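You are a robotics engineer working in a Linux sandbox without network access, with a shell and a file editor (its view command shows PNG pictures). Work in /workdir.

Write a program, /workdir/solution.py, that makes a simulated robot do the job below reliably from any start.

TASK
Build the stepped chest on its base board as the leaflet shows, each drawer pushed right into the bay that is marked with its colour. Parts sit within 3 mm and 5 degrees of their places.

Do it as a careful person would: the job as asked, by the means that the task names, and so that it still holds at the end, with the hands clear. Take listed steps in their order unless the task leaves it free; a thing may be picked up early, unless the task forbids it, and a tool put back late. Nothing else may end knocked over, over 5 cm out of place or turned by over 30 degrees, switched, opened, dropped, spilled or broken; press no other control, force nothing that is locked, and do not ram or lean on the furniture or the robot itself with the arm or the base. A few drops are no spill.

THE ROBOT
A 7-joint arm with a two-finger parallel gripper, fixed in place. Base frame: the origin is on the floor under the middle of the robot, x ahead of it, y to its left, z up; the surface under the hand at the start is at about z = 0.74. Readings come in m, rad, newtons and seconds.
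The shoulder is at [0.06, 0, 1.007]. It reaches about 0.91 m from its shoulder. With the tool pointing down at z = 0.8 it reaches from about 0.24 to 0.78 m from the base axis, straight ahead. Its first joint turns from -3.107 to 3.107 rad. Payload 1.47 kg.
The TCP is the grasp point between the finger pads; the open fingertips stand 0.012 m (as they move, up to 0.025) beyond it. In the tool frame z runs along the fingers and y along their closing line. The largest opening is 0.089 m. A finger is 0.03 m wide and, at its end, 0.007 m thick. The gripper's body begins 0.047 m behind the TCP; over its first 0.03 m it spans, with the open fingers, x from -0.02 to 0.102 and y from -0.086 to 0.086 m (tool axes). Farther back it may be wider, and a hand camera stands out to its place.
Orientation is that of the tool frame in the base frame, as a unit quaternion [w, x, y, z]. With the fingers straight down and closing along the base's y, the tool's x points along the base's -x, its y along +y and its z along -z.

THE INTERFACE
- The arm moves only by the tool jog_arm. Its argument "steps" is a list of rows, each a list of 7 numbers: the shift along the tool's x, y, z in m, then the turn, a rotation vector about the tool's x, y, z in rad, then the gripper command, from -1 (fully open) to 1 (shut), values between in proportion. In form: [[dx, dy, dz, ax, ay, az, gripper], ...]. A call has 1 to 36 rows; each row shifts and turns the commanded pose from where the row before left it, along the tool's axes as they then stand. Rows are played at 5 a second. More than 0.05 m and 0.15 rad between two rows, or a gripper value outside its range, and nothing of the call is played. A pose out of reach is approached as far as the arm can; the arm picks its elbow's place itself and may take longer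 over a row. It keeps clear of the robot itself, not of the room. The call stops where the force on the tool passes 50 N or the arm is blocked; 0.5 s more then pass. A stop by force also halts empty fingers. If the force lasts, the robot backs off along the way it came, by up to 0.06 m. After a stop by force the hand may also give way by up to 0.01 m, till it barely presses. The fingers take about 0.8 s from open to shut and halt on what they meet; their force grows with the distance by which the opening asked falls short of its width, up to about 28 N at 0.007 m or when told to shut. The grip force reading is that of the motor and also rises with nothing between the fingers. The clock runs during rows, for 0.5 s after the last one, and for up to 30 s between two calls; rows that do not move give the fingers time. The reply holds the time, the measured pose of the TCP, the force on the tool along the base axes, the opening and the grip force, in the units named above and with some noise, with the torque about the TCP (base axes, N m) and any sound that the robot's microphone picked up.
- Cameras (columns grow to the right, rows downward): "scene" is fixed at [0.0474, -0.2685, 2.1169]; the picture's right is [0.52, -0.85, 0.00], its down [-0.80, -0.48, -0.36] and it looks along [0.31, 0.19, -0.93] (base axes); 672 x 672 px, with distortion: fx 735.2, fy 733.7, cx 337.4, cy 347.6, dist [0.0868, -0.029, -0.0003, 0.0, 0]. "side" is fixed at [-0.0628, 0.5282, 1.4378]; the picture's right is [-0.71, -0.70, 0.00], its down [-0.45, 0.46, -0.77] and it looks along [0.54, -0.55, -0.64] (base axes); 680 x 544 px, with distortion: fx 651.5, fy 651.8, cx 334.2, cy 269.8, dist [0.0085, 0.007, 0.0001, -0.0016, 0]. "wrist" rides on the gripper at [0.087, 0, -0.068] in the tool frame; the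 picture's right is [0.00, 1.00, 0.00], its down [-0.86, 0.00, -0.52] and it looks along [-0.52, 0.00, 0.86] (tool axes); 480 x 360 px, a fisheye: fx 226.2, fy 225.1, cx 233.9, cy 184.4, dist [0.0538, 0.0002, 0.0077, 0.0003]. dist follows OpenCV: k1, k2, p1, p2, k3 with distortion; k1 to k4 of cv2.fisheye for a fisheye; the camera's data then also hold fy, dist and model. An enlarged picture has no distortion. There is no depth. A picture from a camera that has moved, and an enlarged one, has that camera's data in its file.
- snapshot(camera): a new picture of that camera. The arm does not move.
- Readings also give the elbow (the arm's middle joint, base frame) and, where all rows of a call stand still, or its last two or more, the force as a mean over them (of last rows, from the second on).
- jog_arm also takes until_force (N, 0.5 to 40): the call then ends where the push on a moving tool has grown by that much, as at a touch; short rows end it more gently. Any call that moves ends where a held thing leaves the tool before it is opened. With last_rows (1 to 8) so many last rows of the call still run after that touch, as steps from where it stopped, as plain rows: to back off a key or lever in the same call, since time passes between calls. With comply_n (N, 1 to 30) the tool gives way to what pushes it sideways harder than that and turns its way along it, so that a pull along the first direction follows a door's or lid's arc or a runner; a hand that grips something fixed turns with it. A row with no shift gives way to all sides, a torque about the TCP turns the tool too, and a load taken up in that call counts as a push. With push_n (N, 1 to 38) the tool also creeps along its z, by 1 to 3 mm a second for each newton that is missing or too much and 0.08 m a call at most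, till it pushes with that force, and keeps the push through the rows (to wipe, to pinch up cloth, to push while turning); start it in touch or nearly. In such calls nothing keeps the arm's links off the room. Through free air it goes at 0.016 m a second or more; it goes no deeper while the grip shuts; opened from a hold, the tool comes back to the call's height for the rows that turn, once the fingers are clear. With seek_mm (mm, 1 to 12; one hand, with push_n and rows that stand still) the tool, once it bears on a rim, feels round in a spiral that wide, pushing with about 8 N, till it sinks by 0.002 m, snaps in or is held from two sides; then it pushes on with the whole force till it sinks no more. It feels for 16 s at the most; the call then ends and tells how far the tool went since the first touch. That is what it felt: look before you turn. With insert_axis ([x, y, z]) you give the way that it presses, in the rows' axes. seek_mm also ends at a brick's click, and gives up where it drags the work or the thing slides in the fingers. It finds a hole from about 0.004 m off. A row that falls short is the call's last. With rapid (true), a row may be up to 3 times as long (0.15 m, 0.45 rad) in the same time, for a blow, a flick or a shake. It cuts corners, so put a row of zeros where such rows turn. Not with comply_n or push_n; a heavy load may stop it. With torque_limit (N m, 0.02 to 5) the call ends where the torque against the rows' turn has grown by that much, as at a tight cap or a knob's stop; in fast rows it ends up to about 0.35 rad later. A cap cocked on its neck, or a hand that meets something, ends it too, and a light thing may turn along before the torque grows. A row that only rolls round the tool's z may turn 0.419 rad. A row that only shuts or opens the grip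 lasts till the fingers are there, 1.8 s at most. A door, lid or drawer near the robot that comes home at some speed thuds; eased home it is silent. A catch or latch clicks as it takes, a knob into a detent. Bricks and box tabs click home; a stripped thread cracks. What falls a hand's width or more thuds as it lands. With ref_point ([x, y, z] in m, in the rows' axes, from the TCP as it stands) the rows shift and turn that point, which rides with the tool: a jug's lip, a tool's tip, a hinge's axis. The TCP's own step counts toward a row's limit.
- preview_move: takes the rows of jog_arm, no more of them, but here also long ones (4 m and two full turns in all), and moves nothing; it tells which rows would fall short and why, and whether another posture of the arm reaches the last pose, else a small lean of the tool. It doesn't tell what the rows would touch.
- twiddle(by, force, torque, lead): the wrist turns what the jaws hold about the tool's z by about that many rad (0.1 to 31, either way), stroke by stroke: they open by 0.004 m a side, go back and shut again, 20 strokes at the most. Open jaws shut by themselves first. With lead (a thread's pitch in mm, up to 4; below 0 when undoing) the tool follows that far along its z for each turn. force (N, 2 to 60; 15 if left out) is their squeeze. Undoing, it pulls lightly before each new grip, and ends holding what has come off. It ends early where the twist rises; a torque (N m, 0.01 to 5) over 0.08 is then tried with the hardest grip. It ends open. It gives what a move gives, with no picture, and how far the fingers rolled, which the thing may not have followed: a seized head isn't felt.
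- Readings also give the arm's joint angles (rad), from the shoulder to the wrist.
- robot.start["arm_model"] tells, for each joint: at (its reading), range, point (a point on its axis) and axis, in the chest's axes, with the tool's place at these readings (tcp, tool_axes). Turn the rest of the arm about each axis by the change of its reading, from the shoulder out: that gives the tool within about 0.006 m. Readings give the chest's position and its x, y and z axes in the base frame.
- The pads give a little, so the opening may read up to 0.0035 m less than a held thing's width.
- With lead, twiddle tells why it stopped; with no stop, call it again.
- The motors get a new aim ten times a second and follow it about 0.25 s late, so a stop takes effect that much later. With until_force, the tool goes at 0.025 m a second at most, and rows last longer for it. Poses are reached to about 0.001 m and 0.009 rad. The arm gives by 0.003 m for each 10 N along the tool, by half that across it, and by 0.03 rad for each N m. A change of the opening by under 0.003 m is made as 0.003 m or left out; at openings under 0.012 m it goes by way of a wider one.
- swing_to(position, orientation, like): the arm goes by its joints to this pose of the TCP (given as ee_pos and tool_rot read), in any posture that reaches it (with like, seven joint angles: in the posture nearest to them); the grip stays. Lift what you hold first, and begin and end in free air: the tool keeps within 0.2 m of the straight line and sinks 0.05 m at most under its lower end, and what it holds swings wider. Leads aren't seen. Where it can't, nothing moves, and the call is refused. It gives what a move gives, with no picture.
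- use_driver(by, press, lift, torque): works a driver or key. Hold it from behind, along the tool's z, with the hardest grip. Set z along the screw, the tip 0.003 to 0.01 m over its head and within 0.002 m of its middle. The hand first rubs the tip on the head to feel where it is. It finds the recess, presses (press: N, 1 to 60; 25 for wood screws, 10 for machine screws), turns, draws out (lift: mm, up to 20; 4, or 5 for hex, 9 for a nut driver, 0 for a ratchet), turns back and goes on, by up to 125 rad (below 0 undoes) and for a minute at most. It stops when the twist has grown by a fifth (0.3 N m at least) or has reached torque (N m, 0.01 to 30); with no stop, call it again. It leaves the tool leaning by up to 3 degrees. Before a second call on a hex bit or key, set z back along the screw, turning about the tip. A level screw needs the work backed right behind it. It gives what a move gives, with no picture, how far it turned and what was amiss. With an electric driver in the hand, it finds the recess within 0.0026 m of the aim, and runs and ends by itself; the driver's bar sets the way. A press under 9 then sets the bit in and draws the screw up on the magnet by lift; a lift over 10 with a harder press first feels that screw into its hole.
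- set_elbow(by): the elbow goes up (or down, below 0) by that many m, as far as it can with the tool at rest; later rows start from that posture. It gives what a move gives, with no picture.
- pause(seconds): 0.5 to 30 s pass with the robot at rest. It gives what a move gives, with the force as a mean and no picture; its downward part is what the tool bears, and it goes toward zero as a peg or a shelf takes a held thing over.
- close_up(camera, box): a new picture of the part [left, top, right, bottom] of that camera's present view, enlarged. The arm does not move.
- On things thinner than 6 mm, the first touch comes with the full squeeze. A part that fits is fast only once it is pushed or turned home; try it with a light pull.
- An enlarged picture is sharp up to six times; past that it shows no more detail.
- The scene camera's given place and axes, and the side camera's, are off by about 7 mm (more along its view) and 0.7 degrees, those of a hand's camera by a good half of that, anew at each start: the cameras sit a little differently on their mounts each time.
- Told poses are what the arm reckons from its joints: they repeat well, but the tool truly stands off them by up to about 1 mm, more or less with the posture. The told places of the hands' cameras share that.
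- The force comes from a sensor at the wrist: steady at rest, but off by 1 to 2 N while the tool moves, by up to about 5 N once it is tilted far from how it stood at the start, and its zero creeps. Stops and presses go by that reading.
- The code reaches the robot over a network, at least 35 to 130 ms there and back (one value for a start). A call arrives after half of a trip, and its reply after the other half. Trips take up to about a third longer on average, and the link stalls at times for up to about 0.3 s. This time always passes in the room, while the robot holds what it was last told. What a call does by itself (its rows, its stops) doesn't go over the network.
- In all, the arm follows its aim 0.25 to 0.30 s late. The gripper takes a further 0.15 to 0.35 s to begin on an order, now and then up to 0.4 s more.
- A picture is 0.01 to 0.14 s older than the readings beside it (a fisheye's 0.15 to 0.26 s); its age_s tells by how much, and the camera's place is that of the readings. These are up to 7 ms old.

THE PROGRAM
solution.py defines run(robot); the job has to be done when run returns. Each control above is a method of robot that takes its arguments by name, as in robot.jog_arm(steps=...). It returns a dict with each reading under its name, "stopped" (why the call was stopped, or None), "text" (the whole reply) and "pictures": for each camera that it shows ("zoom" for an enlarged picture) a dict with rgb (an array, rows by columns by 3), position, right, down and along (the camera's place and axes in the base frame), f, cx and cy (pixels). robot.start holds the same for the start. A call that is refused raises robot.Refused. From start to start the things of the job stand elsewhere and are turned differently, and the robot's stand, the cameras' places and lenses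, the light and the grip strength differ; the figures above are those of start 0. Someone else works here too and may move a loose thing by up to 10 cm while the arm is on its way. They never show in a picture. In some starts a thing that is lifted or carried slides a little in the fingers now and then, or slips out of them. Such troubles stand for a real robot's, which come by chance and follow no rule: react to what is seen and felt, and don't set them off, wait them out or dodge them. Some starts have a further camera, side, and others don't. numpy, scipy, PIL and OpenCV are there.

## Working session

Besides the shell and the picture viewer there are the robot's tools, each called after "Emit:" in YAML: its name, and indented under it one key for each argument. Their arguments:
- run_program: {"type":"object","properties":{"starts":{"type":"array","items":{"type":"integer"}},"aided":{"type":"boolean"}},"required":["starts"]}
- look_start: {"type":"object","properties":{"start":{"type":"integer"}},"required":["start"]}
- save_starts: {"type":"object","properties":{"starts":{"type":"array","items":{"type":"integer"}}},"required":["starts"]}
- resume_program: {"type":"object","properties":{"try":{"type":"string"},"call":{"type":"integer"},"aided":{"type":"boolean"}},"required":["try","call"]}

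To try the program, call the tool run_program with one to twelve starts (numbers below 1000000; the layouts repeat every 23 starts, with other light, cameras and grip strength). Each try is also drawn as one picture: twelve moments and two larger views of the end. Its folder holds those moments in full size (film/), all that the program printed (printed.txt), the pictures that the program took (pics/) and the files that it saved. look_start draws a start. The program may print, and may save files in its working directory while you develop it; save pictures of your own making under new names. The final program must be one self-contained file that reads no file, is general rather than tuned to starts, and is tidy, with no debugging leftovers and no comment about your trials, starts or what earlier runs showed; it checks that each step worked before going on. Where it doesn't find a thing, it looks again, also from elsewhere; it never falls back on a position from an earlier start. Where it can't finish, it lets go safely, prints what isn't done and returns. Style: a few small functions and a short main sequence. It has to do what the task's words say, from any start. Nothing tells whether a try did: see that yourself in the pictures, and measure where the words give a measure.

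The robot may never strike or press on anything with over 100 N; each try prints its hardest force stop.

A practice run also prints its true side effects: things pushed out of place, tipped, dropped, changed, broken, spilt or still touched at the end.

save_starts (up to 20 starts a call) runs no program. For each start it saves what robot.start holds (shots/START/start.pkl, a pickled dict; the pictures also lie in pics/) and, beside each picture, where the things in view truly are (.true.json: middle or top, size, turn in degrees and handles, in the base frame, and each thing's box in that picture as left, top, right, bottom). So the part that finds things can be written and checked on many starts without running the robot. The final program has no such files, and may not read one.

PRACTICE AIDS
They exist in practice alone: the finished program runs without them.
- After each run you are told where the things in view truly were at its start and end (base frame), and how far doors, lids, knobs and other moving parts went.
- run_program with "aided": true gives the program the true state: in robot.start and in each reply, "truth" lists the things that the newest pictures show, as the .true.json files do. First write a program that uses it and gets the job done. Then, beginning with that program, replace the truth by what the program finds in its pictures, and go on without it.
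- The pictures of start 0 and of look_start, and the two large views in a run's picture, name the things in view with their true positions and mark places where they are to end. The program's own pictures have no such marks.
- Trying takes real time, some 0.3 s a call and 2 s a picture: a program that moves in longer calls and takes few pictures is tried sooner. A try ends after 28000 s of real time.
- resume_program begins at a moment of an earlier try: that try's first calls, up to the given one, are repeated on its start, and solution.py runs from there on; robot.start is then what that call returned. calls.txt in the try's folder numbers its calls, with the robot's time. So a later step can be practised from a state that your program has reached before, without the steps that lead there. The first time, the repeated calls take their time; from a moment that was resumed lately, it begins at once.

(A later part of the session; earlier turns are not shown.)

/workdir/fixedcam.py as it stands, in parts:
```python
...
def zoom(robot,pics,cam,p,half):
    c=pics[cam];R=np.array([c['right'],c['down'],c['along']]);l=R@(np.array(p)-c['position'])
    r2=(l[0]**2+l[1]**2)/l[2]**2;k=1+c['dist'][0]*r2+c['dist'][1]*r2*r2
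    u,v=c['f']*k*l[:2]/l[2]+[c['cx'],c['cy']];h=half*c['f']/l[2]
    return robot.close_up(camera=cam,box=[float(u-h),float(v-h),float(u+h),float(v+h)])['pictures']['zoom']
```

Emit:
run_program:
  starts: [61,33,35,37,53,55,59,63,64,65,66,68]

```text
start 61: the program ran to its end; ended at 1964 s after 1098 calls; force stops 0; side effects: none; picture: runs/070_start61/film.png
truly, at the start (base frame, m): tall end upright middle [0.6, 0.242, 0.819], turned -74.0 degrees; tall inner upright middle [0.629, 0.144, 0.819], turned -74.0 degrees; medium upright middle [0.587, 0.288, 0.797], turned -74.0 degrees; short upright middle [0.614, 0.194, 0.775], turned -74.0 degrees; tall back panel middle [0.575, -0.384, 0.807], turned -90.0 degrees; medium back panel middle [0.575, -0.314, 0.787], turned -90.0 degrees; short back panel middle [0.575, -0.454, 0.775], turned -90.0 degrees; wide top board middle [0.301, 0.212, 0.764], turned -90.0 degrees; narrow top board middle [0.302, 0.109, 0.764], turned -90.0 degrees; narrow top board middle [0.302, 0.016, 0.764], turned -90.0 degrees; crest strip middle [0.575, -0.524, 0.77], turned -90.0 degrees; blue chest drawer middle [0.451, -0.371, 0.758], turned -92.0 degrees; shelf board middle [0.458, 0.301, 0.763], turned -93.0 degrees; blue chest drawer middle [0.32, -0.283, 0.758], turned -99.0 degrees; shelf board middle [0.453, 0.216, 0.763], turned -93.0 degrees; blue chest drawer middle [0.35, -0.446, 0.758], turned -83.0 degrees
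truly, at the end (base frame, m): tall end upright middle [0.465, 0.006, 0.819], turned -90.0 degrees; tall inner upright middle [0.465, -0.053, 0.819], turned -90.0 degrees; medium upright middle [0.465, -0.11, 0.797], turned -90.0 degrees; short upright middle [0.465, -0.165, 0.775], turned -90.0 degrees; tall back panel middle [0.502, -0.022, 0.821], turned -90.0 degrees; medium back panel middle [0.502, -0.079, 0.799], turned -90.0 degrees; short back panel middle [0.502, -0.136, 0.777], turned -90.0 degrees; wide top board middle [0.465, -0.022, 0.888], turned -90.0 degrees; narrow top board middle [0.465, -0.085, 0.844], turned -91.0 degrees; narrow top board middle [0.465, -0.142, 0.8], turned -90.0 degrees; crest strip middle [0.494, -0.022, 0.9], turned -90.0 degrees; blue chest drawer middle [0.453, -0.022, 0.776], turned -90.0 degrees; shelf board middle [0.46, -0.08, 0.799], turned -90.0 degrees; blue chest drawer middle [0.454, -0.022, 0.864], turned -90.0 degrees; shelf board middle [0.461, -0.023, 0.799], turned -90.0 degrees; blue chest drawer middle [0.454, -0.022, 0.82], turned -90.0 degrees
Trouble with the medium upright: it slipped out of the fingers.
Trouble with the shelf board: it slipped out of the fingers.
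Trouble with the left bay drawer: it slipped out of the fingers.
Trouble with the left bay drawer: it slipped out of the fingers.
Trouble with the left bay drawer: the arm fell short.
Trouble with the left bay drawer: the arm fell short.
Trouble with the left bay drawer: the arm fell short.
Trouble with the left bay drawer: the arm fell short.
Trouble with the left bay drawer: it is not where it was.
Trouble with the middle bay drawer: the arm fell short.
Trouble with the middle bay drawer: the arm was stopped (stopped in row 7: the force on the tool changed by as much as was asked; the commanded pose now lies on the row's line, as far along as the tool got).
Trouble with the middle bay drawer: the arm fell short.
Trouble with the middle bay drawer: the arm fell short.

start 33: the program ran to its end; ended at 1866 s after 978 calls; force stops 0; side effects: none; picture: runs/070_start33/film.png
truly, at the start (base frame, m): tall end upright middle [0.741, 0.358, 0.819], turned -110.0 degrees; tall inner upright middle [0.707, 0.262, 0.819], turned -110.0 degrees; medium upright middle [0.758, 0.404, 0.797], turned -110.0 degrees; short upright middle [0.725, 0.311, 0.775], turned -110.0 degrees; tall back panel middle [0.61, -0.2, 0.807], turned -90.0 degrees; medium back panel middle [0.61, -0.13, 0.787], turned -90.0 degrees; short back panel middle [0.61, -0.27, 0.775], turned -90.0 degrees; wide top board middle [0.378, 0.487, 0.764], turned -90.0 degrees; narrow top board middle [0.379, 0.384, 0.764], turned -90.0 degrees; narrow top board middle [0.379, 0.291, 0.764], turned -90.0 degrees; crest strip middle [0.61, -0.34, 0.77], turned -90.0 degrees; blue chest drawer middle [0.497, -0.213, 0.758], turned -99.0 degrees; shelf board middle [0.499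, 0.487, 0.763], turned -90.0 degrees; blue chest drawer middle [0.342, -0.001, 0.758], turned 54.0 degrees; shelf board middle [0.499, 0.402, 0.763], turned -90.0 degrees; blue chest drawer middle [0.395, -0.346, 0.758], turned 79.0 degrees
truly, at the end (base frame, m): tall end upright middle [0.516, 0.156, 0.819], turned -90.0 degrees; tall inner upright middle [0.516, 0.097, 0.819], turned -90.0 degrees; medium upright middle [0.515, 0.04, 0.797], turned -90.0 degrees; short upright middle [0.515, -0.015, 0.775], turned -90.0 degrees; tall back panel middle [0.553, 0.128, 0.821], turned -90.0 degrees; medium back panel middle [0.553, 0.07, 0.799], turned -90.0 degrees; short back panel middle [0.552, 0.013, 0.777], turned -90.0 degrees; wide top board middle [0.516, 0.127, 0.888], turned -90.0 degrees; narrow top board middle [0.516, 0.065, 0.844], turned -91.0 degrees; narrow top board middle [0.515, 0.008, 0.8], turned -90.0 degrees; crest strip middle [0.544, 0.127, 0.9], turned -90.0 degrees; blue chest drawer middle [0.505, 0.127, 0.776], turned -90.0 degrees; shelf board middle [0.511, 0.127, 0.843], turned -90.0 degrees; blue chest drawer middle [0.504, 0.127, 0.864], turned -90.0 degrees; shelf board middle [0.511, 0.07, 0.799], turned -90.0 degrees; blue chest drawer middle [0.505, 0.127, 0.82], turned -90.0 degrees
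Trouble with the short upright: it slipped out of the fingers.
Trouble with the short upright: the fingers met something.
Trouble with the narrow top board: it slipped out of the fingers.
Trouble with the left bay drawer: it slipped out of the fingers.
Trouble with the middle bay drawer: it slipped out of the fingers.

start 35: the program ran to its end; ended at 1273 s after 664 calls; force stops 0; side effects: none; picture: runs/070_start35/film.png
truly, at the start (base frame, m): tall end upright middle [0.64, 0.15, 0.819], turned -109.0 degrees; tall inner upright middle [0.606, 0.054, 0.819], turned -109.0 degrees; medium upright middle [0.656, 0.195, 0.797], turned -109.0 degrees; short upright middle [0.624, 0.103, 0.775], turned -109.0 degrees; tall back panel middle [0.611, -0.407, 0.807], turned -91.0 degrees; medium back panel middle [0.612, -0.337, 0.787], turned -91.0 degrees; short back panel middle [0.609, -0.477, 0.775], turned -91.0 degrees; wide top board middle [0.336, 0.274, 0.764], turned -93.0 degrees; narrow top board middle [0.331, 0.171, 0.764], turned -93.0 degrees; narrow top board middle [0.326, 0.078, 0.764], turned -93.0 degrees; crest strip middle [0.608, -0.547, 0.77], turned -91.0 degrees; blue chest drawer middle [0.513, -0.417, 0.758], turned -70.0 degrees; shelf board middle [0.456, 0.226, 0.763], turned -88.0 degrees; blue chest drawer middle [0.366, -0.3, 0.758], turned 90.0 degrees; shelf board middle [0.459, 0.141, 0.763], turned -88.0 degrees; blue chest drawer middle [0.375, -0.514, 0.758], turned -118.0 degrees
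truly, at the end (base frame, m): tall end upright middle [0.516, -0.044, 0.819], turned -90.0 degrees; tall inner upright middle [0.516, -0.103, 0.819], turned -90.0 degrees; medium upright middle [0.516, -0.16, 0.797], turned -90.0 degrees; short upright middle [0.516, -0.215, 0.775], turned -90.0 degrees; tall back panel middle [0.553, -0.072, 0.821], turned -90.0 degrees; medium back panel middle [0.553, -0.129, 0.799], turned -90.0 degrees; short back panel middle [0.553, -0.187, 0.777], turned 90.0 degrees; wide top board middle [0.516, -0.072, 0.888], turned -90.0 degrees; narrow top board middle [0.516, -0.135, 0.844], turned -90.0 degrees; narrow top board middle [0.516, -0.192, 0.8], turned -90.0 degrees; crest strip middle [0.544, -0.072, 0.9], turned -90.0 degrees; blue chest drawer middle [0.505, -0.072, 0.82], turned -90.0 degrees; shelf board middle [0.511, -0.072, 0.799], turned -89.0 degrees; blue chest drawer middle [0.505, -0.072, 0.864], turned -90.0 degrees; shelf board middle [0.511, -0.072, 0.843], turned -90.0 degrees; blue chest drawer middle [0.505, -0.072, 0.776], turned -90.0 degrees

start 37: the program ran to its end; ended at 1399 s after 767 calls; force stops 0; side effects: none; picture: runs/070_start37/film.png
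truly, at the start (base frame, m): tall end upright middle [0.75, 0.221, 0.819], turned -119.0 degrees; tall inner upright middle [0.701, 0.131, 0.819], turned -119.0 degrees; medium upright middle [0.773, 0.263, 0.797], turned -119.0 degrees; short upright middle [0.726, 0.177, 0.775], turned -119.0 degrees; tall back panel middle [0.619, -0.278, 0.807], turned -87.0 degrees; medium back panel middle [0.615, -0.208, 0.787], turned -87.0 degrees; short back panel middle [0.624, -0.348, 0.775], turned -87.0 degrees; wide top board middle [0.354, 0.432, 0.764], turned -96.0 degrees; narrow top board middle [0.343, 0.329, 0.764], turned -96.0 degrees; narrow top board middle [0.333, 0.237, 0.764], turned -96.0 degrees; crest strip middle [0.628, -0.417, 0.77], turned -87.0 degrees; blue chest drawer middle [0.489, -0.291, 0.758], turned -98.0 degrees; shelf board middle [0.525, 0.398, 0.763], turned -75.0 degrees; blue chest drawer middle [0.381, -0.185, 0.758], turned -75.0 degrees; shelf board middle [0.548, 0.316, 0.763], turned -75.0 degrees; blue chest drawer middle [0.381, -0.411, 0.758], turned -61.0 degrees
truly, at the end (base frame, m): tall end upright middle [0.516, 0.106, 0.819], turned -90.0 degrees; tall inner upright middle [0.516, 0.047, 0.819], turned -90.0 degrees; medium upright middle [0.516, -0.01, 0.797], turned -90.0 degrees; short upright middle [0.516, -0.065, 0.775], turned -90.0 degrees; tall back panel middle [0.553, 0.078, 0.821], turned -90.0 degrees; medium back panel middle [0.553, 0.021, 0.799], turned -91.0 degrees; short back panel middle [0.553, -0.037, 0.777], turned -90.0 degrees; wide top board middle [0.516, 0.077, 0.888], turned -90.0 degrees; narrow top board middle [0.516, 0.015, 0.844], turned -90.0 degrees; narrow top board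 middle [0.516, -0.042, 0.8], turned -90.0 degrees; crest strip middle [0.545, 0.077, 0.9], turned -90.0 degrees; blue chest drawer middle [0.505, 0.077, 0.82], turned -90.0 degrees; shelf board middle [0.511, 0.078, 0.843], turned -90.0 degrees; blue chest drawer middle [0.505, 0.078, 0.864], turned -90.0 degrees; shelf board middle [0.511, 0.077, 0.799], turned -90.0 degrees; blue chest drawer middle [0.505, 0.077, 0.776], turned -90.0 degrees
Trouble with the shelf board: it slipped out of the fingers.

start 53: the program ran to its end; ended at 1377 s after 721 calls; force stops 0; side effects: none; picture: runs/070_start53/film.png
truly, at the start (base frame, m): tall end upright middle [0.759, 0.162, 0.819], turned -80.0 degrees; tall inner upright middle [0.778, 0.062, 0.819], turned -80.0 degrees; medium upright middle [0.751, 0.209, 0.797], turned -80.0 degrees; short upright middle [0.768, 0.113, 0.775], turned -80.0 degrees; tall back panel middle [0.652, -0.364, 0.807], turned -94.0 degrees; medium back panel middle [0.657, -0.294, 0.787], turned -94.0 degrees; short back panel middle [0.648, -0.434, 0.775], turned -94.0 degrees; wide top board middle [0.389, 0.229, 0.764], turned -86.0 degrees; narrow top board middle [0.397, 0.126, 0.764], turned -86.0 degrees; narrow top board middle [0.403, 0.034, 0.764], turned -86.0 degrees; crest strip middle [0.643, -0.504, 0.77], turned -94.0 degrees; blue chest drawer middle [0.539, -0.386, 0.758], turned -85.0 degrees; shelf board middle [0.583, 0.288, 0.763], turned -75.0 degrees; blue chest drawer middle [0.43, -0.258, 0.758], turned -88.0 degrees; shelf board middle [0.605, 0.206, 0.763], turned -75.0 degrees; blue chest drawer middle [0.395, -0.493, 0.758], turned 158.0 degrees
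truly, at the end (base frame, m): tall end upright middle [0.566, 0.005, 0.819], turned -90.0 degrees; tall inner upright middle [0.566, -0.054, 0.819], turned -90.0 degrees; medium upright middle [0.566, -0.111, 0.797], turned -90.0 degrees; short upright middle [0.566, -0.165, 0.775], turned -90.0 degrees; tall back panel middle [0.603, -0.023, 0.821], turned -90.0 degrees; medium back panel middle [0.603, -0.08, 0.799], turned -90.0 degrees; short back panel middle [0.603, -0.137, 0.777], turned 90.0 degrees; wide top board middle [0.566, -0.023, 0.888], turned -90.0 degrees; narrow top board middle [0.566, -0.086, 0.844], turned -91.0 degrees; narrow top board middle [0.566, -0.143, 0.8], turned -90.0 degrees; crest strip middle [0.594, -0.023, 0.9], turned -90.0 degrees; blue chest drawer middle [0.554, -0.023, 0.864], turned -90.0 degrees; shelf board middle [0.562, -0.023, 0.843], turned -90.0 degrees; blue chest drawer middle [0.555, -0.023, 0.776], turned -90.0 degrees; shelf board middle [0.561, -0.023, 0.799], turned -90.0 degrees; blue chest drawer middle [0.555, -0.023, 0.82], turned -90.0 degrees
Trouble with the shelf board: it slipped out of the fingers.

start 55: the program ran to its end; ended at 1343 s after 719 calls; force stops 0; side effects: none; picture: runs/070_start55/film.png
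truly, at the start (base frame, m): tall end upright middle [0.718, 0.119, 0.819], turned -68.0 degrees; tall inner upright middle [0.756, 0.024, 0.819], turned -68.0 degrees; medium upright middle [0.7, 0.163, 0.797], turned -68.0 degrees; short upright middle [0.737, 0.072, 0.775], turned -68.0 degrees; tall back panel middle [0.6, -0.383, 0.807], turned -86.0 degrees; medium back panel middle [0.596, -0.314, 0.787], turned -86.0 degrees; short back panel middle [0.605, -0.453, 0.775], turned -86.0 degrees; wide top board middle [0.358, 0.309, 0.764], turned -93.0 degrees; narrow top board middle [0.353, 0.206, 0.764], turned -93.0 degrees; narrow top board middle [0.349, 0.113, 0.764], turned -93.0 degrees; crest strip middle [0.61, -0.523, 0.77], turned -86.0 degrees; blue chest drawer middle [0.492, -0.354, 0.758], turned -89.0 degrees; shelf board middle [0.477, 0.262, 0.763], turned -60.0 degrees; blue chest drawer middle [0.387, -0.235, 0.758], turned -101.0 degrees; shelf board middle [0.52, 0.189, 0.763], turned -60.0 degrees; blue chest drawer middle [0.41, -0.489, 0.758], turned -87.0 degrees
truly, at the end (base frame, m): tall end upright middle [0.516, 0.006, 0.819], turned -90.0 degrees; tall inner upright middle [0.516, -0.053, 0.819], turned -90.0 degrees; medium upright middle [0.516, -0.11, 0.797], turned -90.0 degrees; short upright middle [0.516, -0.165, 0.775], turned -90.0 degrees; tall back panel middle [0.553, -0.022, 0.821], turned -90.0 degrees; medium back panel middle [0.553, -0.08, 0.799], turned -90.0 degrees; short back panel middle [0.553, -0.137, 0.777], turned -90.0 degrees; wide top board middle [0.516, -0.023, 0.888], turned -90.0 degrees; narrow top board middle [0.516, -0.085, 0.844], turned -91.0 degrees; narrow top board middle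 [0.516, -0.142, 0.8], turned -90.0 degrees; crest strip middle [0.544, -0.023, 0.9], turned -90.0 degrees; blue chest drawer middle [0.505, -0.022, 0.776], turned -90.0 degrees; shelf board middle [0.511, -0.022, 0.843], turned -90.0 degrees; blue chest drawer middle [0.505, -0.023, 0.82], turned -90.0 degrees; shelf board middle [0.511, -0.022, 0.799], turned -90.0 degrees; blue chest drawer middle [0.505, -0.022, 0.864], turned -90.0 degrees
Trouble with the short back panel: it slipped out of the fingers.

start 59: the program ran to its end; ended at 1700 s after 895 calls; force stops 0; side effects: none; picture: runs/070_start59/film.png
truly, at the start (base frame, m): tall end upright middle [0.72, 0.221, 0.819], turned -74.0 degrees; tall inner upright middle [0.748, 0.123, 0.819], turned -74.0 degrees; medium upright middle [0.707, 0.267, 0.797], turned -74.0 degrees; short upright middle [0.734, 0.173, 0.775], turned -74.0 degrees; tall back panel middle [0.691, -0.315, 0.807], turned -86.0 degrees; medium back panel middle [0.686, -0.246, 0.787], turned -86.0 degrees; short back panel middle [0.696, -0.385, 0.775], turned -86.0 degrees; wide top board middle [0.41, 0.351, 0.764], turned -96.0 degrees; narrow top board middle [0.4, 0.248, 0.764], turned -96.0 degrees; narrow top board middle [0.39, 0.156, 0.764], turned -96.0 degrees; crest strip middle [0.701, -0.455, 0.77], turned -86.0 degrees; blue chest drawer middle [0.585, -0.312, 0.758], turned -81.0 degrees; shelf board middle [0.548, 0.331, 0.763], turned -93.0 degrees; blue chest drawer middle [0.421, -0.166, 0.758], turned -115.0 degrees; shelf board middle [0.544, 0.246, 0.763], turned -93.0 degrees; blue chest drawer middle [0.466, -0.427, 0.758], turned -76.0 degrees
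truly, at the end (base frame, m): tall end upright middle [0.566, 0.056, 0.819], turned -90.0 degrees; tall inner upright middle [0.566, -0.003, 0.819], turned -90.0 degrees; medium upright middle [0.566, -0.06, 0.797], turned -90.0 degrees; short upright middle [0.566, -0.115, 0.775], turned -90.0 degrees; tall back panel middle [0.603, 0.028, 0.821], turned 90.0 degrees; medium back panel middle [0.603, -0.029, 0.799], turned -90.0 degrees; short back panel middle [0.603, -0.087, 0.777], turned 90.0 degrees; wide top board middle [0.566, 0.028, 0.888], turned -90.0 degrees; narrow top board middle [0.566, -0.035, 0.844], turned -91.0 degrees; narrow top board middle [0.566, -0.092, 0.8], turned -91.0 degrees; crest strip middle [0.595, 0.028, 0.9], turned -90.0 degrees; blue chest drawer middle [0.555, 0.028, 0.776], turned -90.0 degrees; shelf board middle [0.562, 0.028, 0.843], turned -90.0 degrees; blue chest drawer middle [0.555, 0.028, 0.82], turned -90.0 degrees; shelf board middle [0.562, 0.027, 0.799], turned -90.0 degrees; blue chest drawer middle [0.555, 0.028, 0.864], turned -90.0 degrees
Trouble with the short back panel: it slipped out of the fingers.
Trouble with the left bay drawer: it slipped out of the fingers.
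Trouble with the left bay drawer: it slipped out of the fingers.

start 63: the program ran to its end; ended at 792 s after 456 calls; force stops 0; side effects: none; picture: runs/070_start63/film.png
truly, at the start (base frame, m): tall end upright middle [0.664, 0.311, 0.819], turned -68.0 degrees; tall inner upright middle [0.702, 0.216, 0.819], turned -68.0 degrees; medium upright middle [0.646, 0.356, 0.797], turned -68.0 degrees; short upright middle [0.683, 0.265, 0.775], turned -68.0 degrees; tall back panel middle [0.619, -0.276, 0.807], turned -92.0 degrees; medium back panel middle [0.621, -0.206, 0.787], turned -92.0 degrees; short back panel middle [0.616, -0.346, 0.775], turned -92.0 degrees; wide top board middle [0.337, 0.342, 0.764], turned -84.0 degrees; narrow top board middle [0.348, 0.239, 0.764], turned -84.0 degrees; narrow top board middle [0.358, 0.147, 0.764], turned -84.0 degrees; crest strip middle [0.614, -0.416, 0.77], turned -92.0 degrees; blue chest drawer middle [0.505, -0.277, 0.758], turned -89.0 degrees; shelf board middle [0.482, 0.403, 0.763], turned -95.0 degrees; blue chest drawer middle [0.35, -0.119, 0.758], turned 121.0 degrees; shelf board middle [0.474, 0.318, 0.763], turned -95.0 degrees; blue chest drawer middle [0.372, -0.416, 0.758], turned -86.0 degrees
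truly, at the end (base frame, m): tall end upright middle [0.516, 0.106, 0.819], turned -90.0 degrees; tall inner upright middle [0.516, 0.047, 0.819], turned -90.0 degrees; medium upright middle [0.516, -0.009, 0.797], turned -90.0 degrees; short upright middle [0.516, -0.066, 0.775], turned -90.0 degrees; tall back panel middle [0.553, 0.078, 0.821], turned -90.0 degrees; medium back panel middle [0.553, 0.021, 0.799], turned -90.0 degrees; short back panel middle [0.553, -0.036, 0.777], turned -90.0 degrees; wide top board middle [0.337, 0.342, 0.764], turned -84.0 degrees; narrow top board middle [0.5, -0.037, 0.779], turned -90.0 degrees; narrow top board middle [0.358, 0.147, 0.764], turned -84.0 degrees; crest strip middle [0.612, -0.416, 0.77], turned -92.0 degrees; blue chest drawer middle [0.505, -0.277, 0.758], turned -89.0 degrees; shelf board middle [0.482, 0.403, 0.763], turned -95.0 degrees; blue chest drawer middle [0.35, -0.119, 0.758], turned 121.0 degrees; shelf board middle [0.474, 0.318, 0.763], turned -95.0 degrees; blue chest drawer middle [0.372, -0.416, 0.758], turned -86.0 degrees
The narrow top board is not seen in its place.
Stopped: it lies where the hand cannot get at it.
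Not done: narrow top board, narrow top board, wide top board, shelf board, shelf board, shelf board, left bay drawer, left bay drawer, left bay drawer, middle bay drawer, middle bay drawer, right bay drawer, crest strip

start 64: the program ran to its end; ended at 1176 s after 616 calls; force stops 0; side effects: none; picture: runs/070_start64/film.png
truly, at the start (base frame, m): tall end upright middle [0.725, 0.239, 0.819], turned -78.0 degrees; tall inner upright middle [0.746, 0.14, 0.819], turned -78.0 degrees; medium upright middle [0.715, 0.286, 0.797], turned -78.0 degrees; short upright middle [0.735, 0.191, 0.775], turned -78.0 degrees; tall back panel middle [0.674, -0.286, 0.807], turned -86.0 degrees; medium back panel middle [0.669, -0.216, 0.787], turned -86.0 degrees; short back panel middle [0.679, -0.355, 0.775], turned -86.0 degrees; wide top board middle [0.405, 0.311, 0.764], turned -90.0 degrees; narrow top board middle [0.405, 0.208, 0.764], turned -90.0 degrees; narrow top board middle [0.405, 0.115, 0.764], turned -90.0 degrees; crest strip middle [0.685, -0.425, 0.77], turned -86.0 degrees; blue chest drawer middle [0.565, -0.297, 0.758], turned 57.0 degrees; shelf board middle [0.559, 0.335, 0.763], turned -97.0 degrees; blue chest drawer middle [0.426, -0.237, 0.758], turned -96.0 degrees; shelf board middle [0.548, 0.251, 0.763], turned -97.0 degrees; blue chest drawer middle [0.443, -0.466, 0.758], turned -35.0 degrees
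truly, at the end (base frame, m): tall end upright middle [0.566, 0.055, 0.819], turned -90.0 degrees; tall inner upright middle [0.566, -0.003, 0.819], turned -90.0 degrees; medium upright middle [0.566, -0.061, 0.797], turned -90.0 degrees; short upright middle [0.566, -0.116, 0.775], turned -90.0 degrees; tall back panel middle [0.603, 0.027, 0.821], turned -90.0 degrees; medium back panel middle [0.603, -0.03, 0.799], turned -89.0 degrees; short back panel middle [0.603, -0.088, 0.777], turned 90.0 degrees; wide top board middle [0.566, 0.027, 0.888], turned -90.0 degrees; narrow top board middle [0.566, -0.093, 0.8], turned -90.0 degrees; narrow top board middle [0.567, -0.036, 0.844], turned -90.0 degrees; crest strip middle [0.594, 0.027, 0.9], turned -90.0 degrees; blue chest drawer middle [0.555, 0.027, 0.776], turned -90.0 degrees; shelf board middle [0.561, -0.03, 0.799], turned -90.0 degrees; blue chest drawer middle [0.555, 0.027, 0.864], turned -90.0 degrees; shelf board middle [0.561, 0.027, 0.799], turned -90.0 degrees; blue chest drawer middle [0.555, 0.027, 0.82], turned -90.0 degrees

start 65: the program ran to its end; ended at 1296 s after 648 calls; force stops 0; side effects: none; picture: runs/070_start65/film.png
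truly, at the start (base frame, m): tall end upright middle [0.692, 0.076, 0.819], turned -103.0 degrees; tall inner upright middle [0.67, -0.023, 0.819], turned -103.0 degrees; medium upright middle [0.703, 0.123, 0.797], turned -103.0 degrees; short upright middle [0.681, 0.027, 0.775], turned -103.0 degrees; tall back panel middle [0.557, -0.413, 0.807], turned -90.0 degrees; medium back panel middle [0.558, -0.343, 0.787], turned -90.0 degrees; short back panel middle [0.557, -0.483, 0.775], turned -90.0 degrees; wide top board middle [0.282, 0.29, 0.764], turned -80.0 degrees; narrow top board middle [0.3, 0.188, 0.764], turned -80.0 degrees; narrow top board middle [0.316, 0.096, 0.764], turned -80.0 degrees; crest strip middle [0.556, -0.553, 0.77], turned -90.0 degrees; blue chest drawer middle [0.453, -0.427, 0.758], turned -96.0 degrees; shelf board middle [0.552, 0.237, 0.763], turned -109.0 degrees; blue chest drawer middle [0.336, -0.348, 0.758], turned -93.0 degrees; shelf board middle [0.524, 0.156, 0.763], turned -109.0 degrees; blue chest drawer middle [0.336, -0.525, 0.758], turned 24.0 degrees
truly, at the end (base frame, m): tall end upright middle [0.466, -0.044, 0.819], turned -90.0 degrees; tall inner upright middle [0.466, -0.103, 0.819], turned -90.0 degrees; medium upright middle [0.466, -0.16, 0.797], turned -90.0 degrees; short upright middle [0.466, -0.215, 0.775], turned -90.0 degrees; tall back panel middle [0.503, -0.073, 0.821], turned -90.0 degrees; medium back panel middle [0.503, -0.13, 0.799], turned -90.0 degrees; short back panel middle [0.503, -0.187, 0.777], turned -90.0 degrees; wide top board middle [0.466, -0.073, 0.888], turned -90.0 degrees; narrow top board middle [0.466, -0.135, 0.844], turned -91.0 degrees; narrow top board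 middle [0.466, -0.192, 0.8], turned -90.0 degrees; crest strip middle [0.494, -0.073, 0.9], turned -90.0 degrees; blue chest drawer middle [0.455, -0.073, 0.776], turned -90.0 degrees; shelf board middle [0.461, -0.13, 0.799], turned -90.0 degrees; blue chest drawer middle [0.455, -0.073, 0.864], turned -90.0 degrees; shelf board middle [0.462, -0.073, 0.799], turned -90.0 degrees; blue chest drawer middle [0.455, -0.073, 0.82], turned -90.0 degrees

start 66: the program ran to its end; ended at 1478 s after 839 calls; force stops 0; side effects: none; picture: runs/070_start66/film.png
truly, at the start (base frame, m): tall end upright middle [0.613, 0.32, 0.819], turned -74.0 degrees; tall inner upright middle [0.641, 0.222, 0.819], turned -74.0 degrees; medium upright middle [0.6, 0.366, 0.797], turned -74.0 degrees; short upright middle [0.627, 0.272, 0.775], turned -74.0 degrees; tall back panel middle [0.592, -0.28, 0.807], turned -90.0 degrees; medium back panel middle [0.593, -0.21, 0.787], turned -90.0 degrees; short back panel middle [0.592, -0.35, 0.775], turned -90.0 degrees; wide top board middle [0.323, 0.401, 0.764], turned -82.0 degrees; narrow top board middle [0.338, 0.298, 0.764], turned -82.0 degrees; narrow top board middle [0.351, 0.206, 0.764], turned -82.0 degrees; crest strip middle [0.592, -0.42, 0.77], turned -90.0 degrees; blue chest drawer middle [0.492, -0.291, 0.758], turned -91.0 degrees; shelf board middle [0.453, 0.391, 0.763], turned -82.0 degrees; blue chest drawer middle [0.368, -0.168, 0.758], turned 146.0 degrees; shelf board middle [0.465, 0.307, 0.763], turned -82.0 degrees; blue chest drawer middle [0.379, -0.353, 0.758], turned -70.0 degrees
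truly, at the end (base frame, m): tall end upright middle [0.516, 0.106, 0.819], turned -90.0 degrees; tall inner upright middle [0.516, 0.047, 0.819], turned -90.0 degrees; medium upright middle [0.516, -0.01, 0.797], turned -90.0 degrees; short upright middle [0.516, -0.065, 0.775], turned -90.0 degrees; tall back panel middle [0.553, 0.078, 0.821], turned -90.0 degrees; medium back panel middle [0.553, 0.02, 0.799], turned 90.0 degrees; short back panel middle [0.553, -0.037, 0.777], turned -90.0 degrees; wide top board middle [0.516, 0.077, 0.888], turned -90.0 degrees; narrow top board middle [0.516, 0.015, 0.844], turned -91.0 degrees; narrow top board middle [0.516, -0.042, 0.8], turned -90.0 degrees; crest strip middle [0.544, 0.077, 0.9], turned -90.0 degrees; blue chest drawer middle [0.504, 0.077, 0.776], turned -90.0 degrees; shelf board middle [0.51, 0.078, 0.843], turned -90.0 degrees; blue chest drawer middle [0.505, 0.077, 0.864], turned -90.0 degrees; shelf board middle [0.511, 0.078, 0.799], turned -90.0 degrees; blue chest drawer middle [0.505, 0.077, 0.82], turned -90.0 degrees
Trouble with the medium back panel: it slipped out of the fingers.

start 68: the program ran to its end; ended at 3075 s after 1811 calls; force stops 0; side effects: none; picture: runs/070_start68/film.png
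truly, at the start (base frame, m): tall end upright middle [0.725, 0.121, 0.819], turned -61.0 degrees; tall inner upright middle [0.774, 0.032, 0.819], turned -61.0 degrees; medium upright middle [0.702, 0.163, 0.797], turned -61.0 degrees; short upright middle [0.749, 0.077, 0.775], turned -61.0 degrees; tall back panel middle [0.657, -0.42, 0.807], turned -96.0 degrees; medium back panel middle [0.664, -0.35, 0.787], turned -96.0 degrees; short back panel middle [0.65, -0.489, 0.775], turned -96.0 degrees; wide top board middle [0.392, 0.29, 0.764], turned -88.0 degrees; narrow top board middle [0.395, 0.186, 0.764], turned -88.0 degrees; narrow top board middle [0.398, 0.093, 0.764], turned -88.0 degrees; crest strip middle [0.643, -0.559, 0.77], turned -96.0 degrees; blue chest drawer middle [0.548, -0.436, 0.758], turned 98.0 degrees; shelf board middle [0.504, 0.28, 0.763], turned -90.0 degrees; blue chest drawer middle [0.437, -0.307, 0.758], turned -109.0 degrees; shelf board middle [0.504, 0.195, 0.763], turned -90.0 degrees; blue chest drawer middle [0.393, -0.498, 0.758], turned -86.0 degrees
truly, at the end (base frame, m): tall end upright middle [0.566, -0.045, 0.819], turned -90.0 degrees; tall inner upright middle [0.566, -0.104, 0.819], turned -90.0 degrees; medium upright middle [0.566, -0.161, 0.797], turned -90.0 degrees; short upright middle [0.566, -0.216, 0.775], turned -90.0 degrees; tall back panel middle [0.603, -0.073, 0.821], turned 90.0 degrees; medium back panel middle [0.603, -0.131, 0.799], turned -90.0 degrees; short back panel middle [0.644, -0.189, 0.751], turned -2.0 degrees; wide top board middle [0.566, -0.074, 0.888], turned -90.0 degrees; narrow top board middle [0.566, -0.193, 0.8], turned -90.0 degrees; narrow top board middle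 [0.566, -0.136, 0.844], turned -90.0 degrees; crest strip middle [0.594, -0.076, 0.905], turned -90.0 degrees; blue chest drawer middle [0.555, -0.074, 0.864], turned -90.0 degrees; shelf board middle [0.561, -0.13, 0.799], turned -90.0 degrees; blue chest drawer middle [0.555, -0.074, 0.776], turned -90.0 degrees; shelf board middle [0.561, -0.074, 0.799], turned -90.0 degrees; blue chest drawer middle [0.555, -0.074, 0.82], turned -90.0 degrees
The narrow top board is not seen in its place.
The narrow top board is not seen in its place.
Trouble with the narrow top board: the fingers met something.
```

```bash
cd /workdir; ls runs/070_start63; ls runs/070_start63/pics | wc -l; sed -n 1,3p runs/070_start63/calls.txt | cut -c1-300; ls runs/070_start63/pics | tail -60 | tr '\n' ' '; cat fronts.py; cat mont.py
```

```text
calls.txt
film
film.png
pics
printed.txt
solution.py
258
1 1.3 s jog_arm
2 4.7 s swing_to
3 6.0 s jog_arm
414_zoom.json 414_zoom.png 417_zoom.json 417_zoom.png 420_zoom.json 420_zoom.png 424_zoom.json 424_zoom.png 427_zoom.json 427_zoom.png 430_zoom.json 430_zoom.png 433_zoom.json 433_zoom.png 436_zoom.json 436_zoom.png 439_zoom.json 439_zoom.png 442_zoom.json 442_zoom.png 446_zoom.json 446_zoom.png 449_zoom.json 449_zoom.png 452_zoom.json 452_zoom.png 455_zoom.json 455_zoom.png 458_zoom.json 458_zoom.png 461_zoom.json 461_zoom.png 464_zoom.json 464_zoom.png 467_zoom.json 467_zoom.png 470_zoom.json 470_zoom.png 474_zoom.json 474_zoom.png 477_zoom.json 477_zoom.png 480_zoom.json 480_zoom.png 483_zoom.json 483_zoom.png 486_zoom.json 486_zoom.png 489_zoom.json 489_zoom.png 492_zoom.json 492_zoom.png 495_zoom.json 495_zoom.png 499_zoom.json 499_zoom.png 502_zoom.json 502_zoom.png 505_zoom.json 505_zoom.png import glob,cv2,numpy as np,re,sys
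ims=[]
for d in sys.argv[1:]:
    f=sorted(glob.glob(f'runs/{d}/pics/*zoom.png'),key=lambda s:int(re.findall(r'(\d+)_zoom',s)[0]))[-1]
    i=cv2.resize(cv2.rotate(cv2.imread(f),cv2.ROTATE_180),(480,480))[20:380].copy(); cv2.putText(i,d,(5,20),0,.6,(255,255,255),2); ims.append(i)
while len(ims)%3: ims.append(ims[0]*0)
cv2.imwrite('/tmp/m.png',np.vstack([np.hstack(ims[k:k+3]) for k in range(0,len(ims),3)]))
import sys,cv2,numpy as np
out=sys.argv[1]; cols=int(sys.argv[2]); size=int(sys.argv[3]); fs=sys.argv[4:]
ims=[]
for f in fs:
    i=cv2.imread(f); s=size/max(i.shape[:2]); i=cv2.resize(i,None,fx=s,fy=s,interpolation=cv2.INTER_CUBIC if s>1 else cv2.INTER_AREA)
    ims.append(i)
H=max(i.shape[0] for i in ims);W=max(i.shape[1] for i in ims)
rows=(len(ims)+cols-1)//cols
o=np.zeros((rows*H,cols*W,3),np.uint8)
for k,i in enumerate(ims):
    o[k//cols*H:k//cols*H+i.shape[0],k%cols*W:k%cols*W+i.shape[1]]=i
cv2.imwrite(out,o)
```

View /workdir/runs/070_start63/film.png

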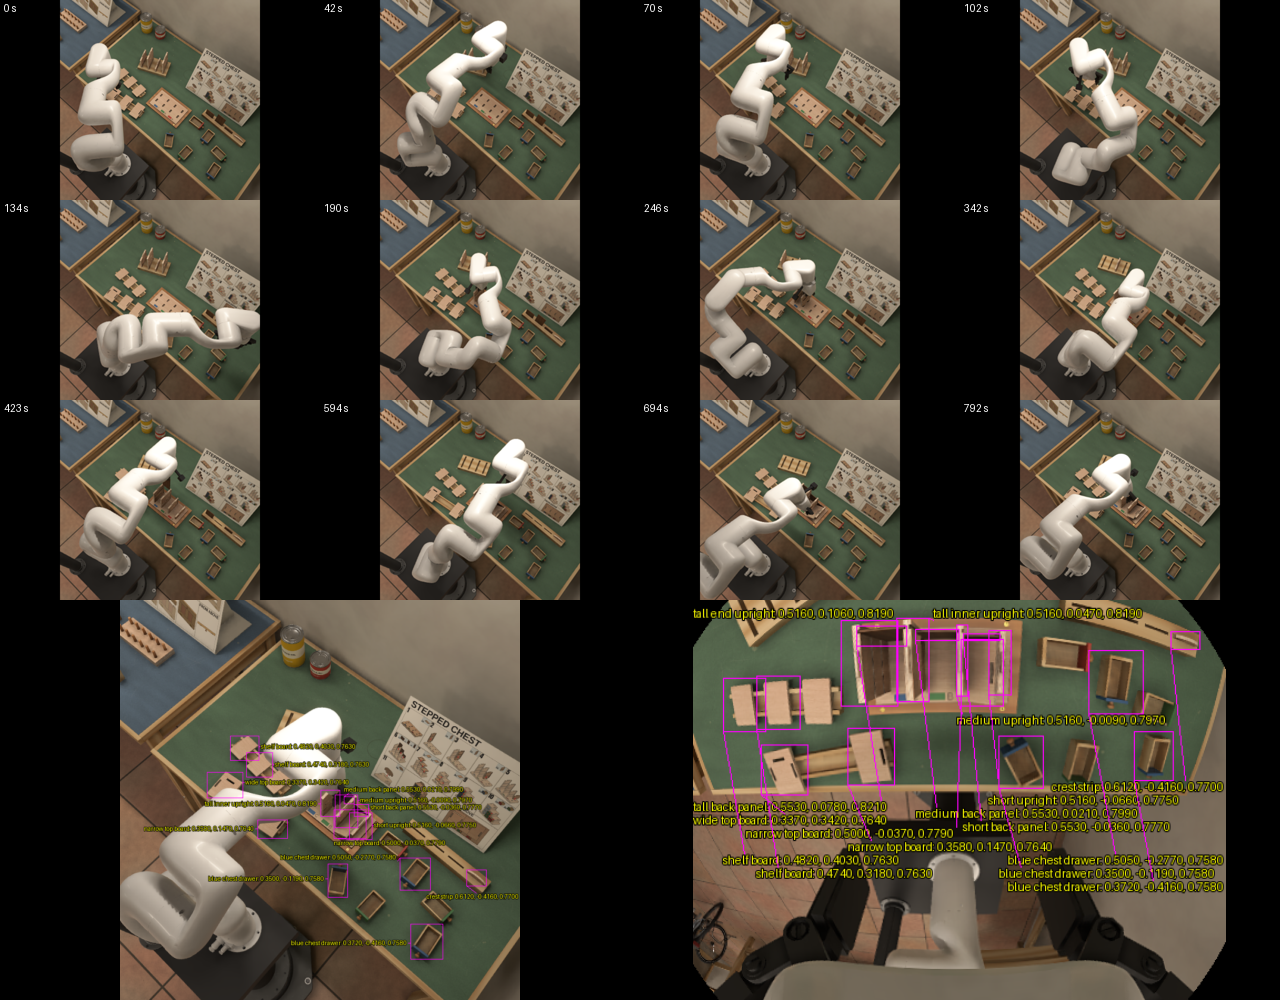

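View /workdir/runs/070_start68/film.png

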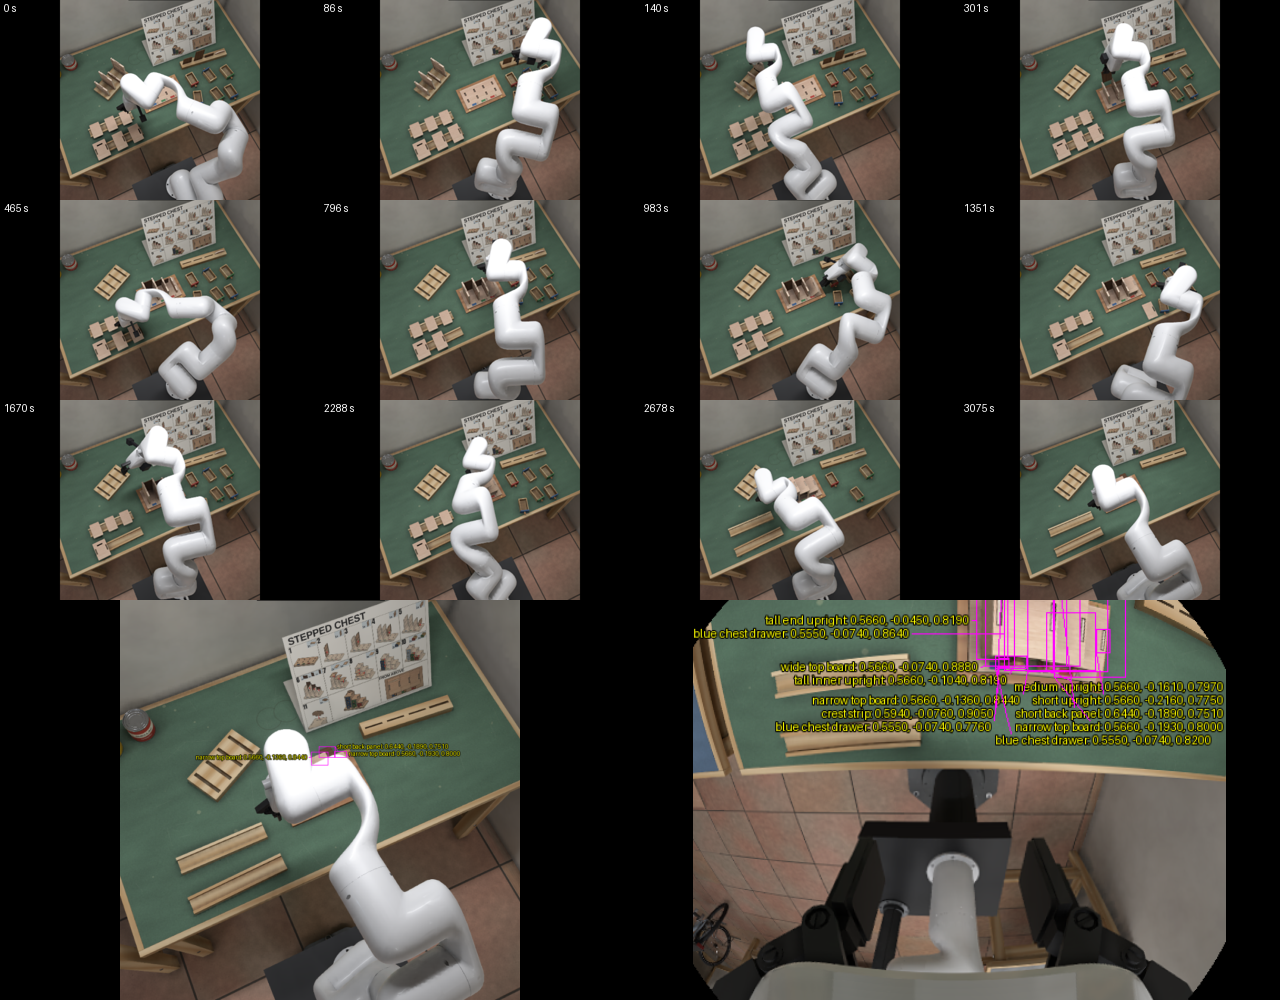

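```bash
cd /workdir; cat > seq.py <<'EOF'
"""seq.py RUN first last [cols size]: montage of zoom pictures with their numbers"""
import glob,cv2,numpy as np,re,sys
d,a,b=sys.argv[1],int(sys.argv[2]),int(sys.argv[3]);cols=int(sys.argv[4]) if len(sys.argv)>4 else 5;size=int(sys.argv[5]) if len(sys.argv)>5 else 300
n=lambda s:int(re.findall(r'(\d+)_zoom',s)[0])
fs=[f for f in sorted(glob.glob(f'runs/{d}/pics/*zoom.png'),key=n) if a<=n(f)<=b]
ims=[]
for f in fs:
    i=cv2.imread(f);s=size/max(i.shape[:2]);i=cv2.resize(i,None,fx=s,fy=s,interpolation=cv2.INTER_AREA);o=np.zeros((size,size,3),np.uint8);o[:i.shape[0],:i.shape[1]]=i
    cv2.putText(o,str(n(f)),(5,20),0,.6,(0,255,255),2);ims.append(o)
while len(ims)%cols: ims.append(ims[0]*0)
cv2.imwrite('/tmp/m.png',np.vstack([np.hstack(ims[k:k+cols]) for k in range(0,len(ims),cols)]));print(len(fs))
EOF
for r in 63 68; do ls runs/070_start$r/pics/*zoom.png | sed 's/.*pics\///;s/_zoom.png//' | sort -n | awk '$1>150 && $1<420' | tr '\n' ' '; echo; done; python3 seq.py 070_start63 255 335 4 380
```

```text
154 162 163 169 174 175 182 187 188 193 198 199 206 212 218 226 227 230 236 241 249 250 256 262 266 274 275 285 291 296 304 305 311 317 322 330 331 338 344 349 357 358 362 376 381 384 387 390 393 399 402 405 408 411 414 417 
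153 161 162 169 174 179 196 197 208 212 213 222 226 227 237 243 248 256 257 263 269 274 292 293 298 303 309 319 320 326 341 346 349 352 355 358 363 366 370 373 376 379 382 385 388 392 396 414 415 
15
```

View /tmp/m.png

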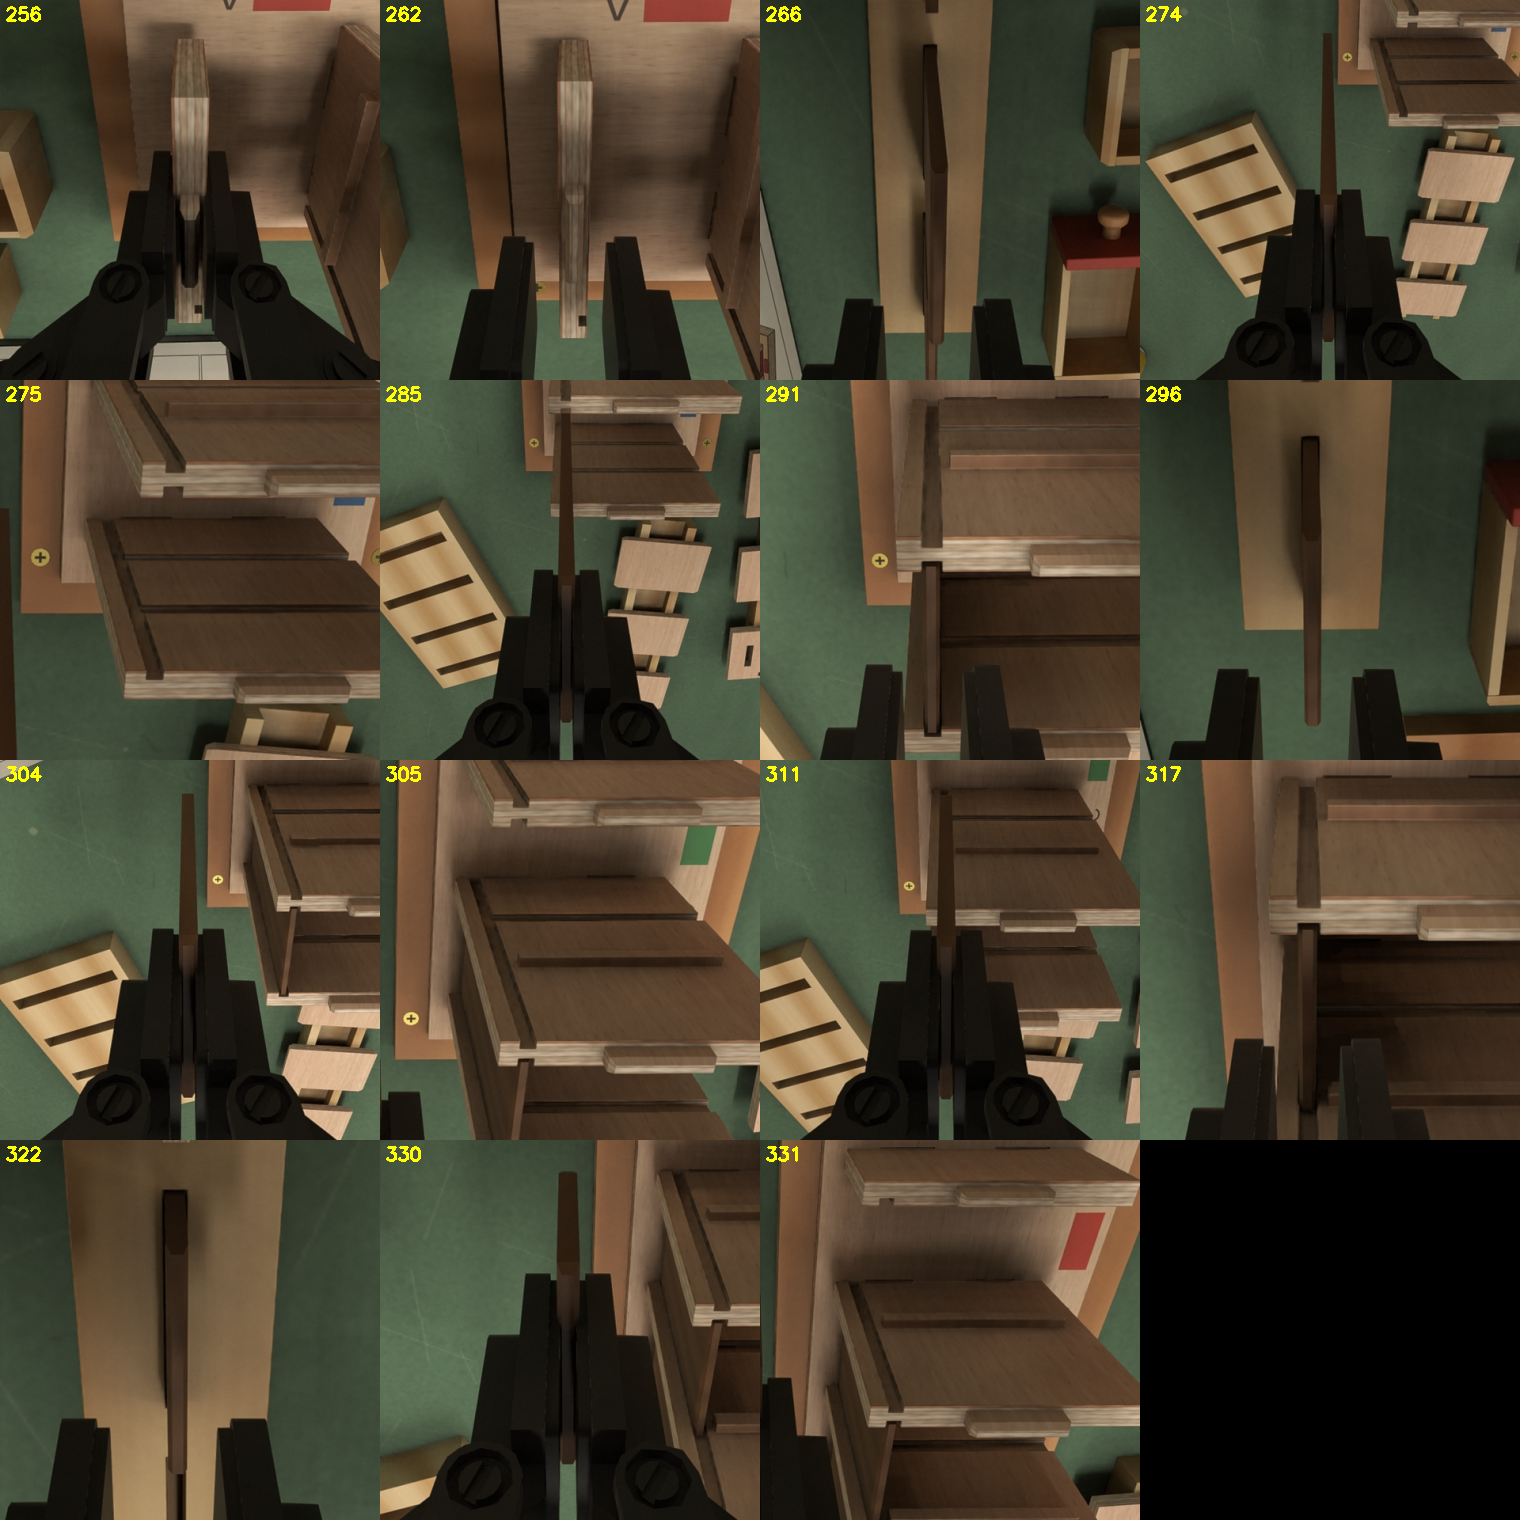

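```bash
cd /workdir; python3 seq.py 070_start63 344 384 4 380; cp /tmp/m.png /tmp/a.png; python3 seq.py 070_start68 263 346 4 380; cp /tmp/m.png /tmp/b.png; sed -n '290,345p' runs/070_start63/calls.txt | tr '\n' ';'
```

```text
8
13
290 512.4 s jog_arm;291 513.6 s jog_arm;292 514.9 s jog_arm;293 516.1 s jog_arm;294 517.5 s jog_arm;295 517.6 s close_up;296 524.6 s jog_arm;297 529.6 s jog_arm;298 531.5 s jog_arm;299 533.6 s jog_arm;300 533.7 s close_up;301 536.4 s jog_arm;302 542.0 s swing_to;303 543.8 s jog_arm;304 548.6 s jog_arm;305 548.6 s close_up;306 549.8 s jog_arm;307 551.9 s jog_arm;308 553.7 s jog_arm;309 555.4 s jog_arm;310 557.0 s preview_move;311 563.2 s jog_arm;312 563.4 s close_up;313 563.6 s close_up;314 564.7 s jog_arm;315 566.1 s jog_arm;316 567.4 s jog_arm;317 567.5 s close_up;318 569.7 s jog_arm;319 570.9 s jog_arm;320 572.8 s jog_arm;321 574.4 s jog_arm;322 575.4 s jog_arm;323 577.7 s jog_arm;324 579.1 s jog_arm;325 582.6 s jog_arm;326 584.0 s jog_arm;327 585.4 s jog_arm;328 588.0 s jog_arm;329 589.3 s jog_arm;330 591.0 s jog_arm;331 591.1 s close_up;332 593.5 s jog_arm;333 597.6 s swing_to;334 598.9 s jog_arm;335 599.0 s close_up;336 600.6 s swing_to;337 601.9 s jog_arm;338 602.0 s close_up;339 604.6 s swing_to;340 606.7 s jog_arm;341 606.8 s close_up;342 608.6 s swing_to;343 609.9 s jog_arm;344 609.9 s close_up;345 614.3 s swing_to;
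```

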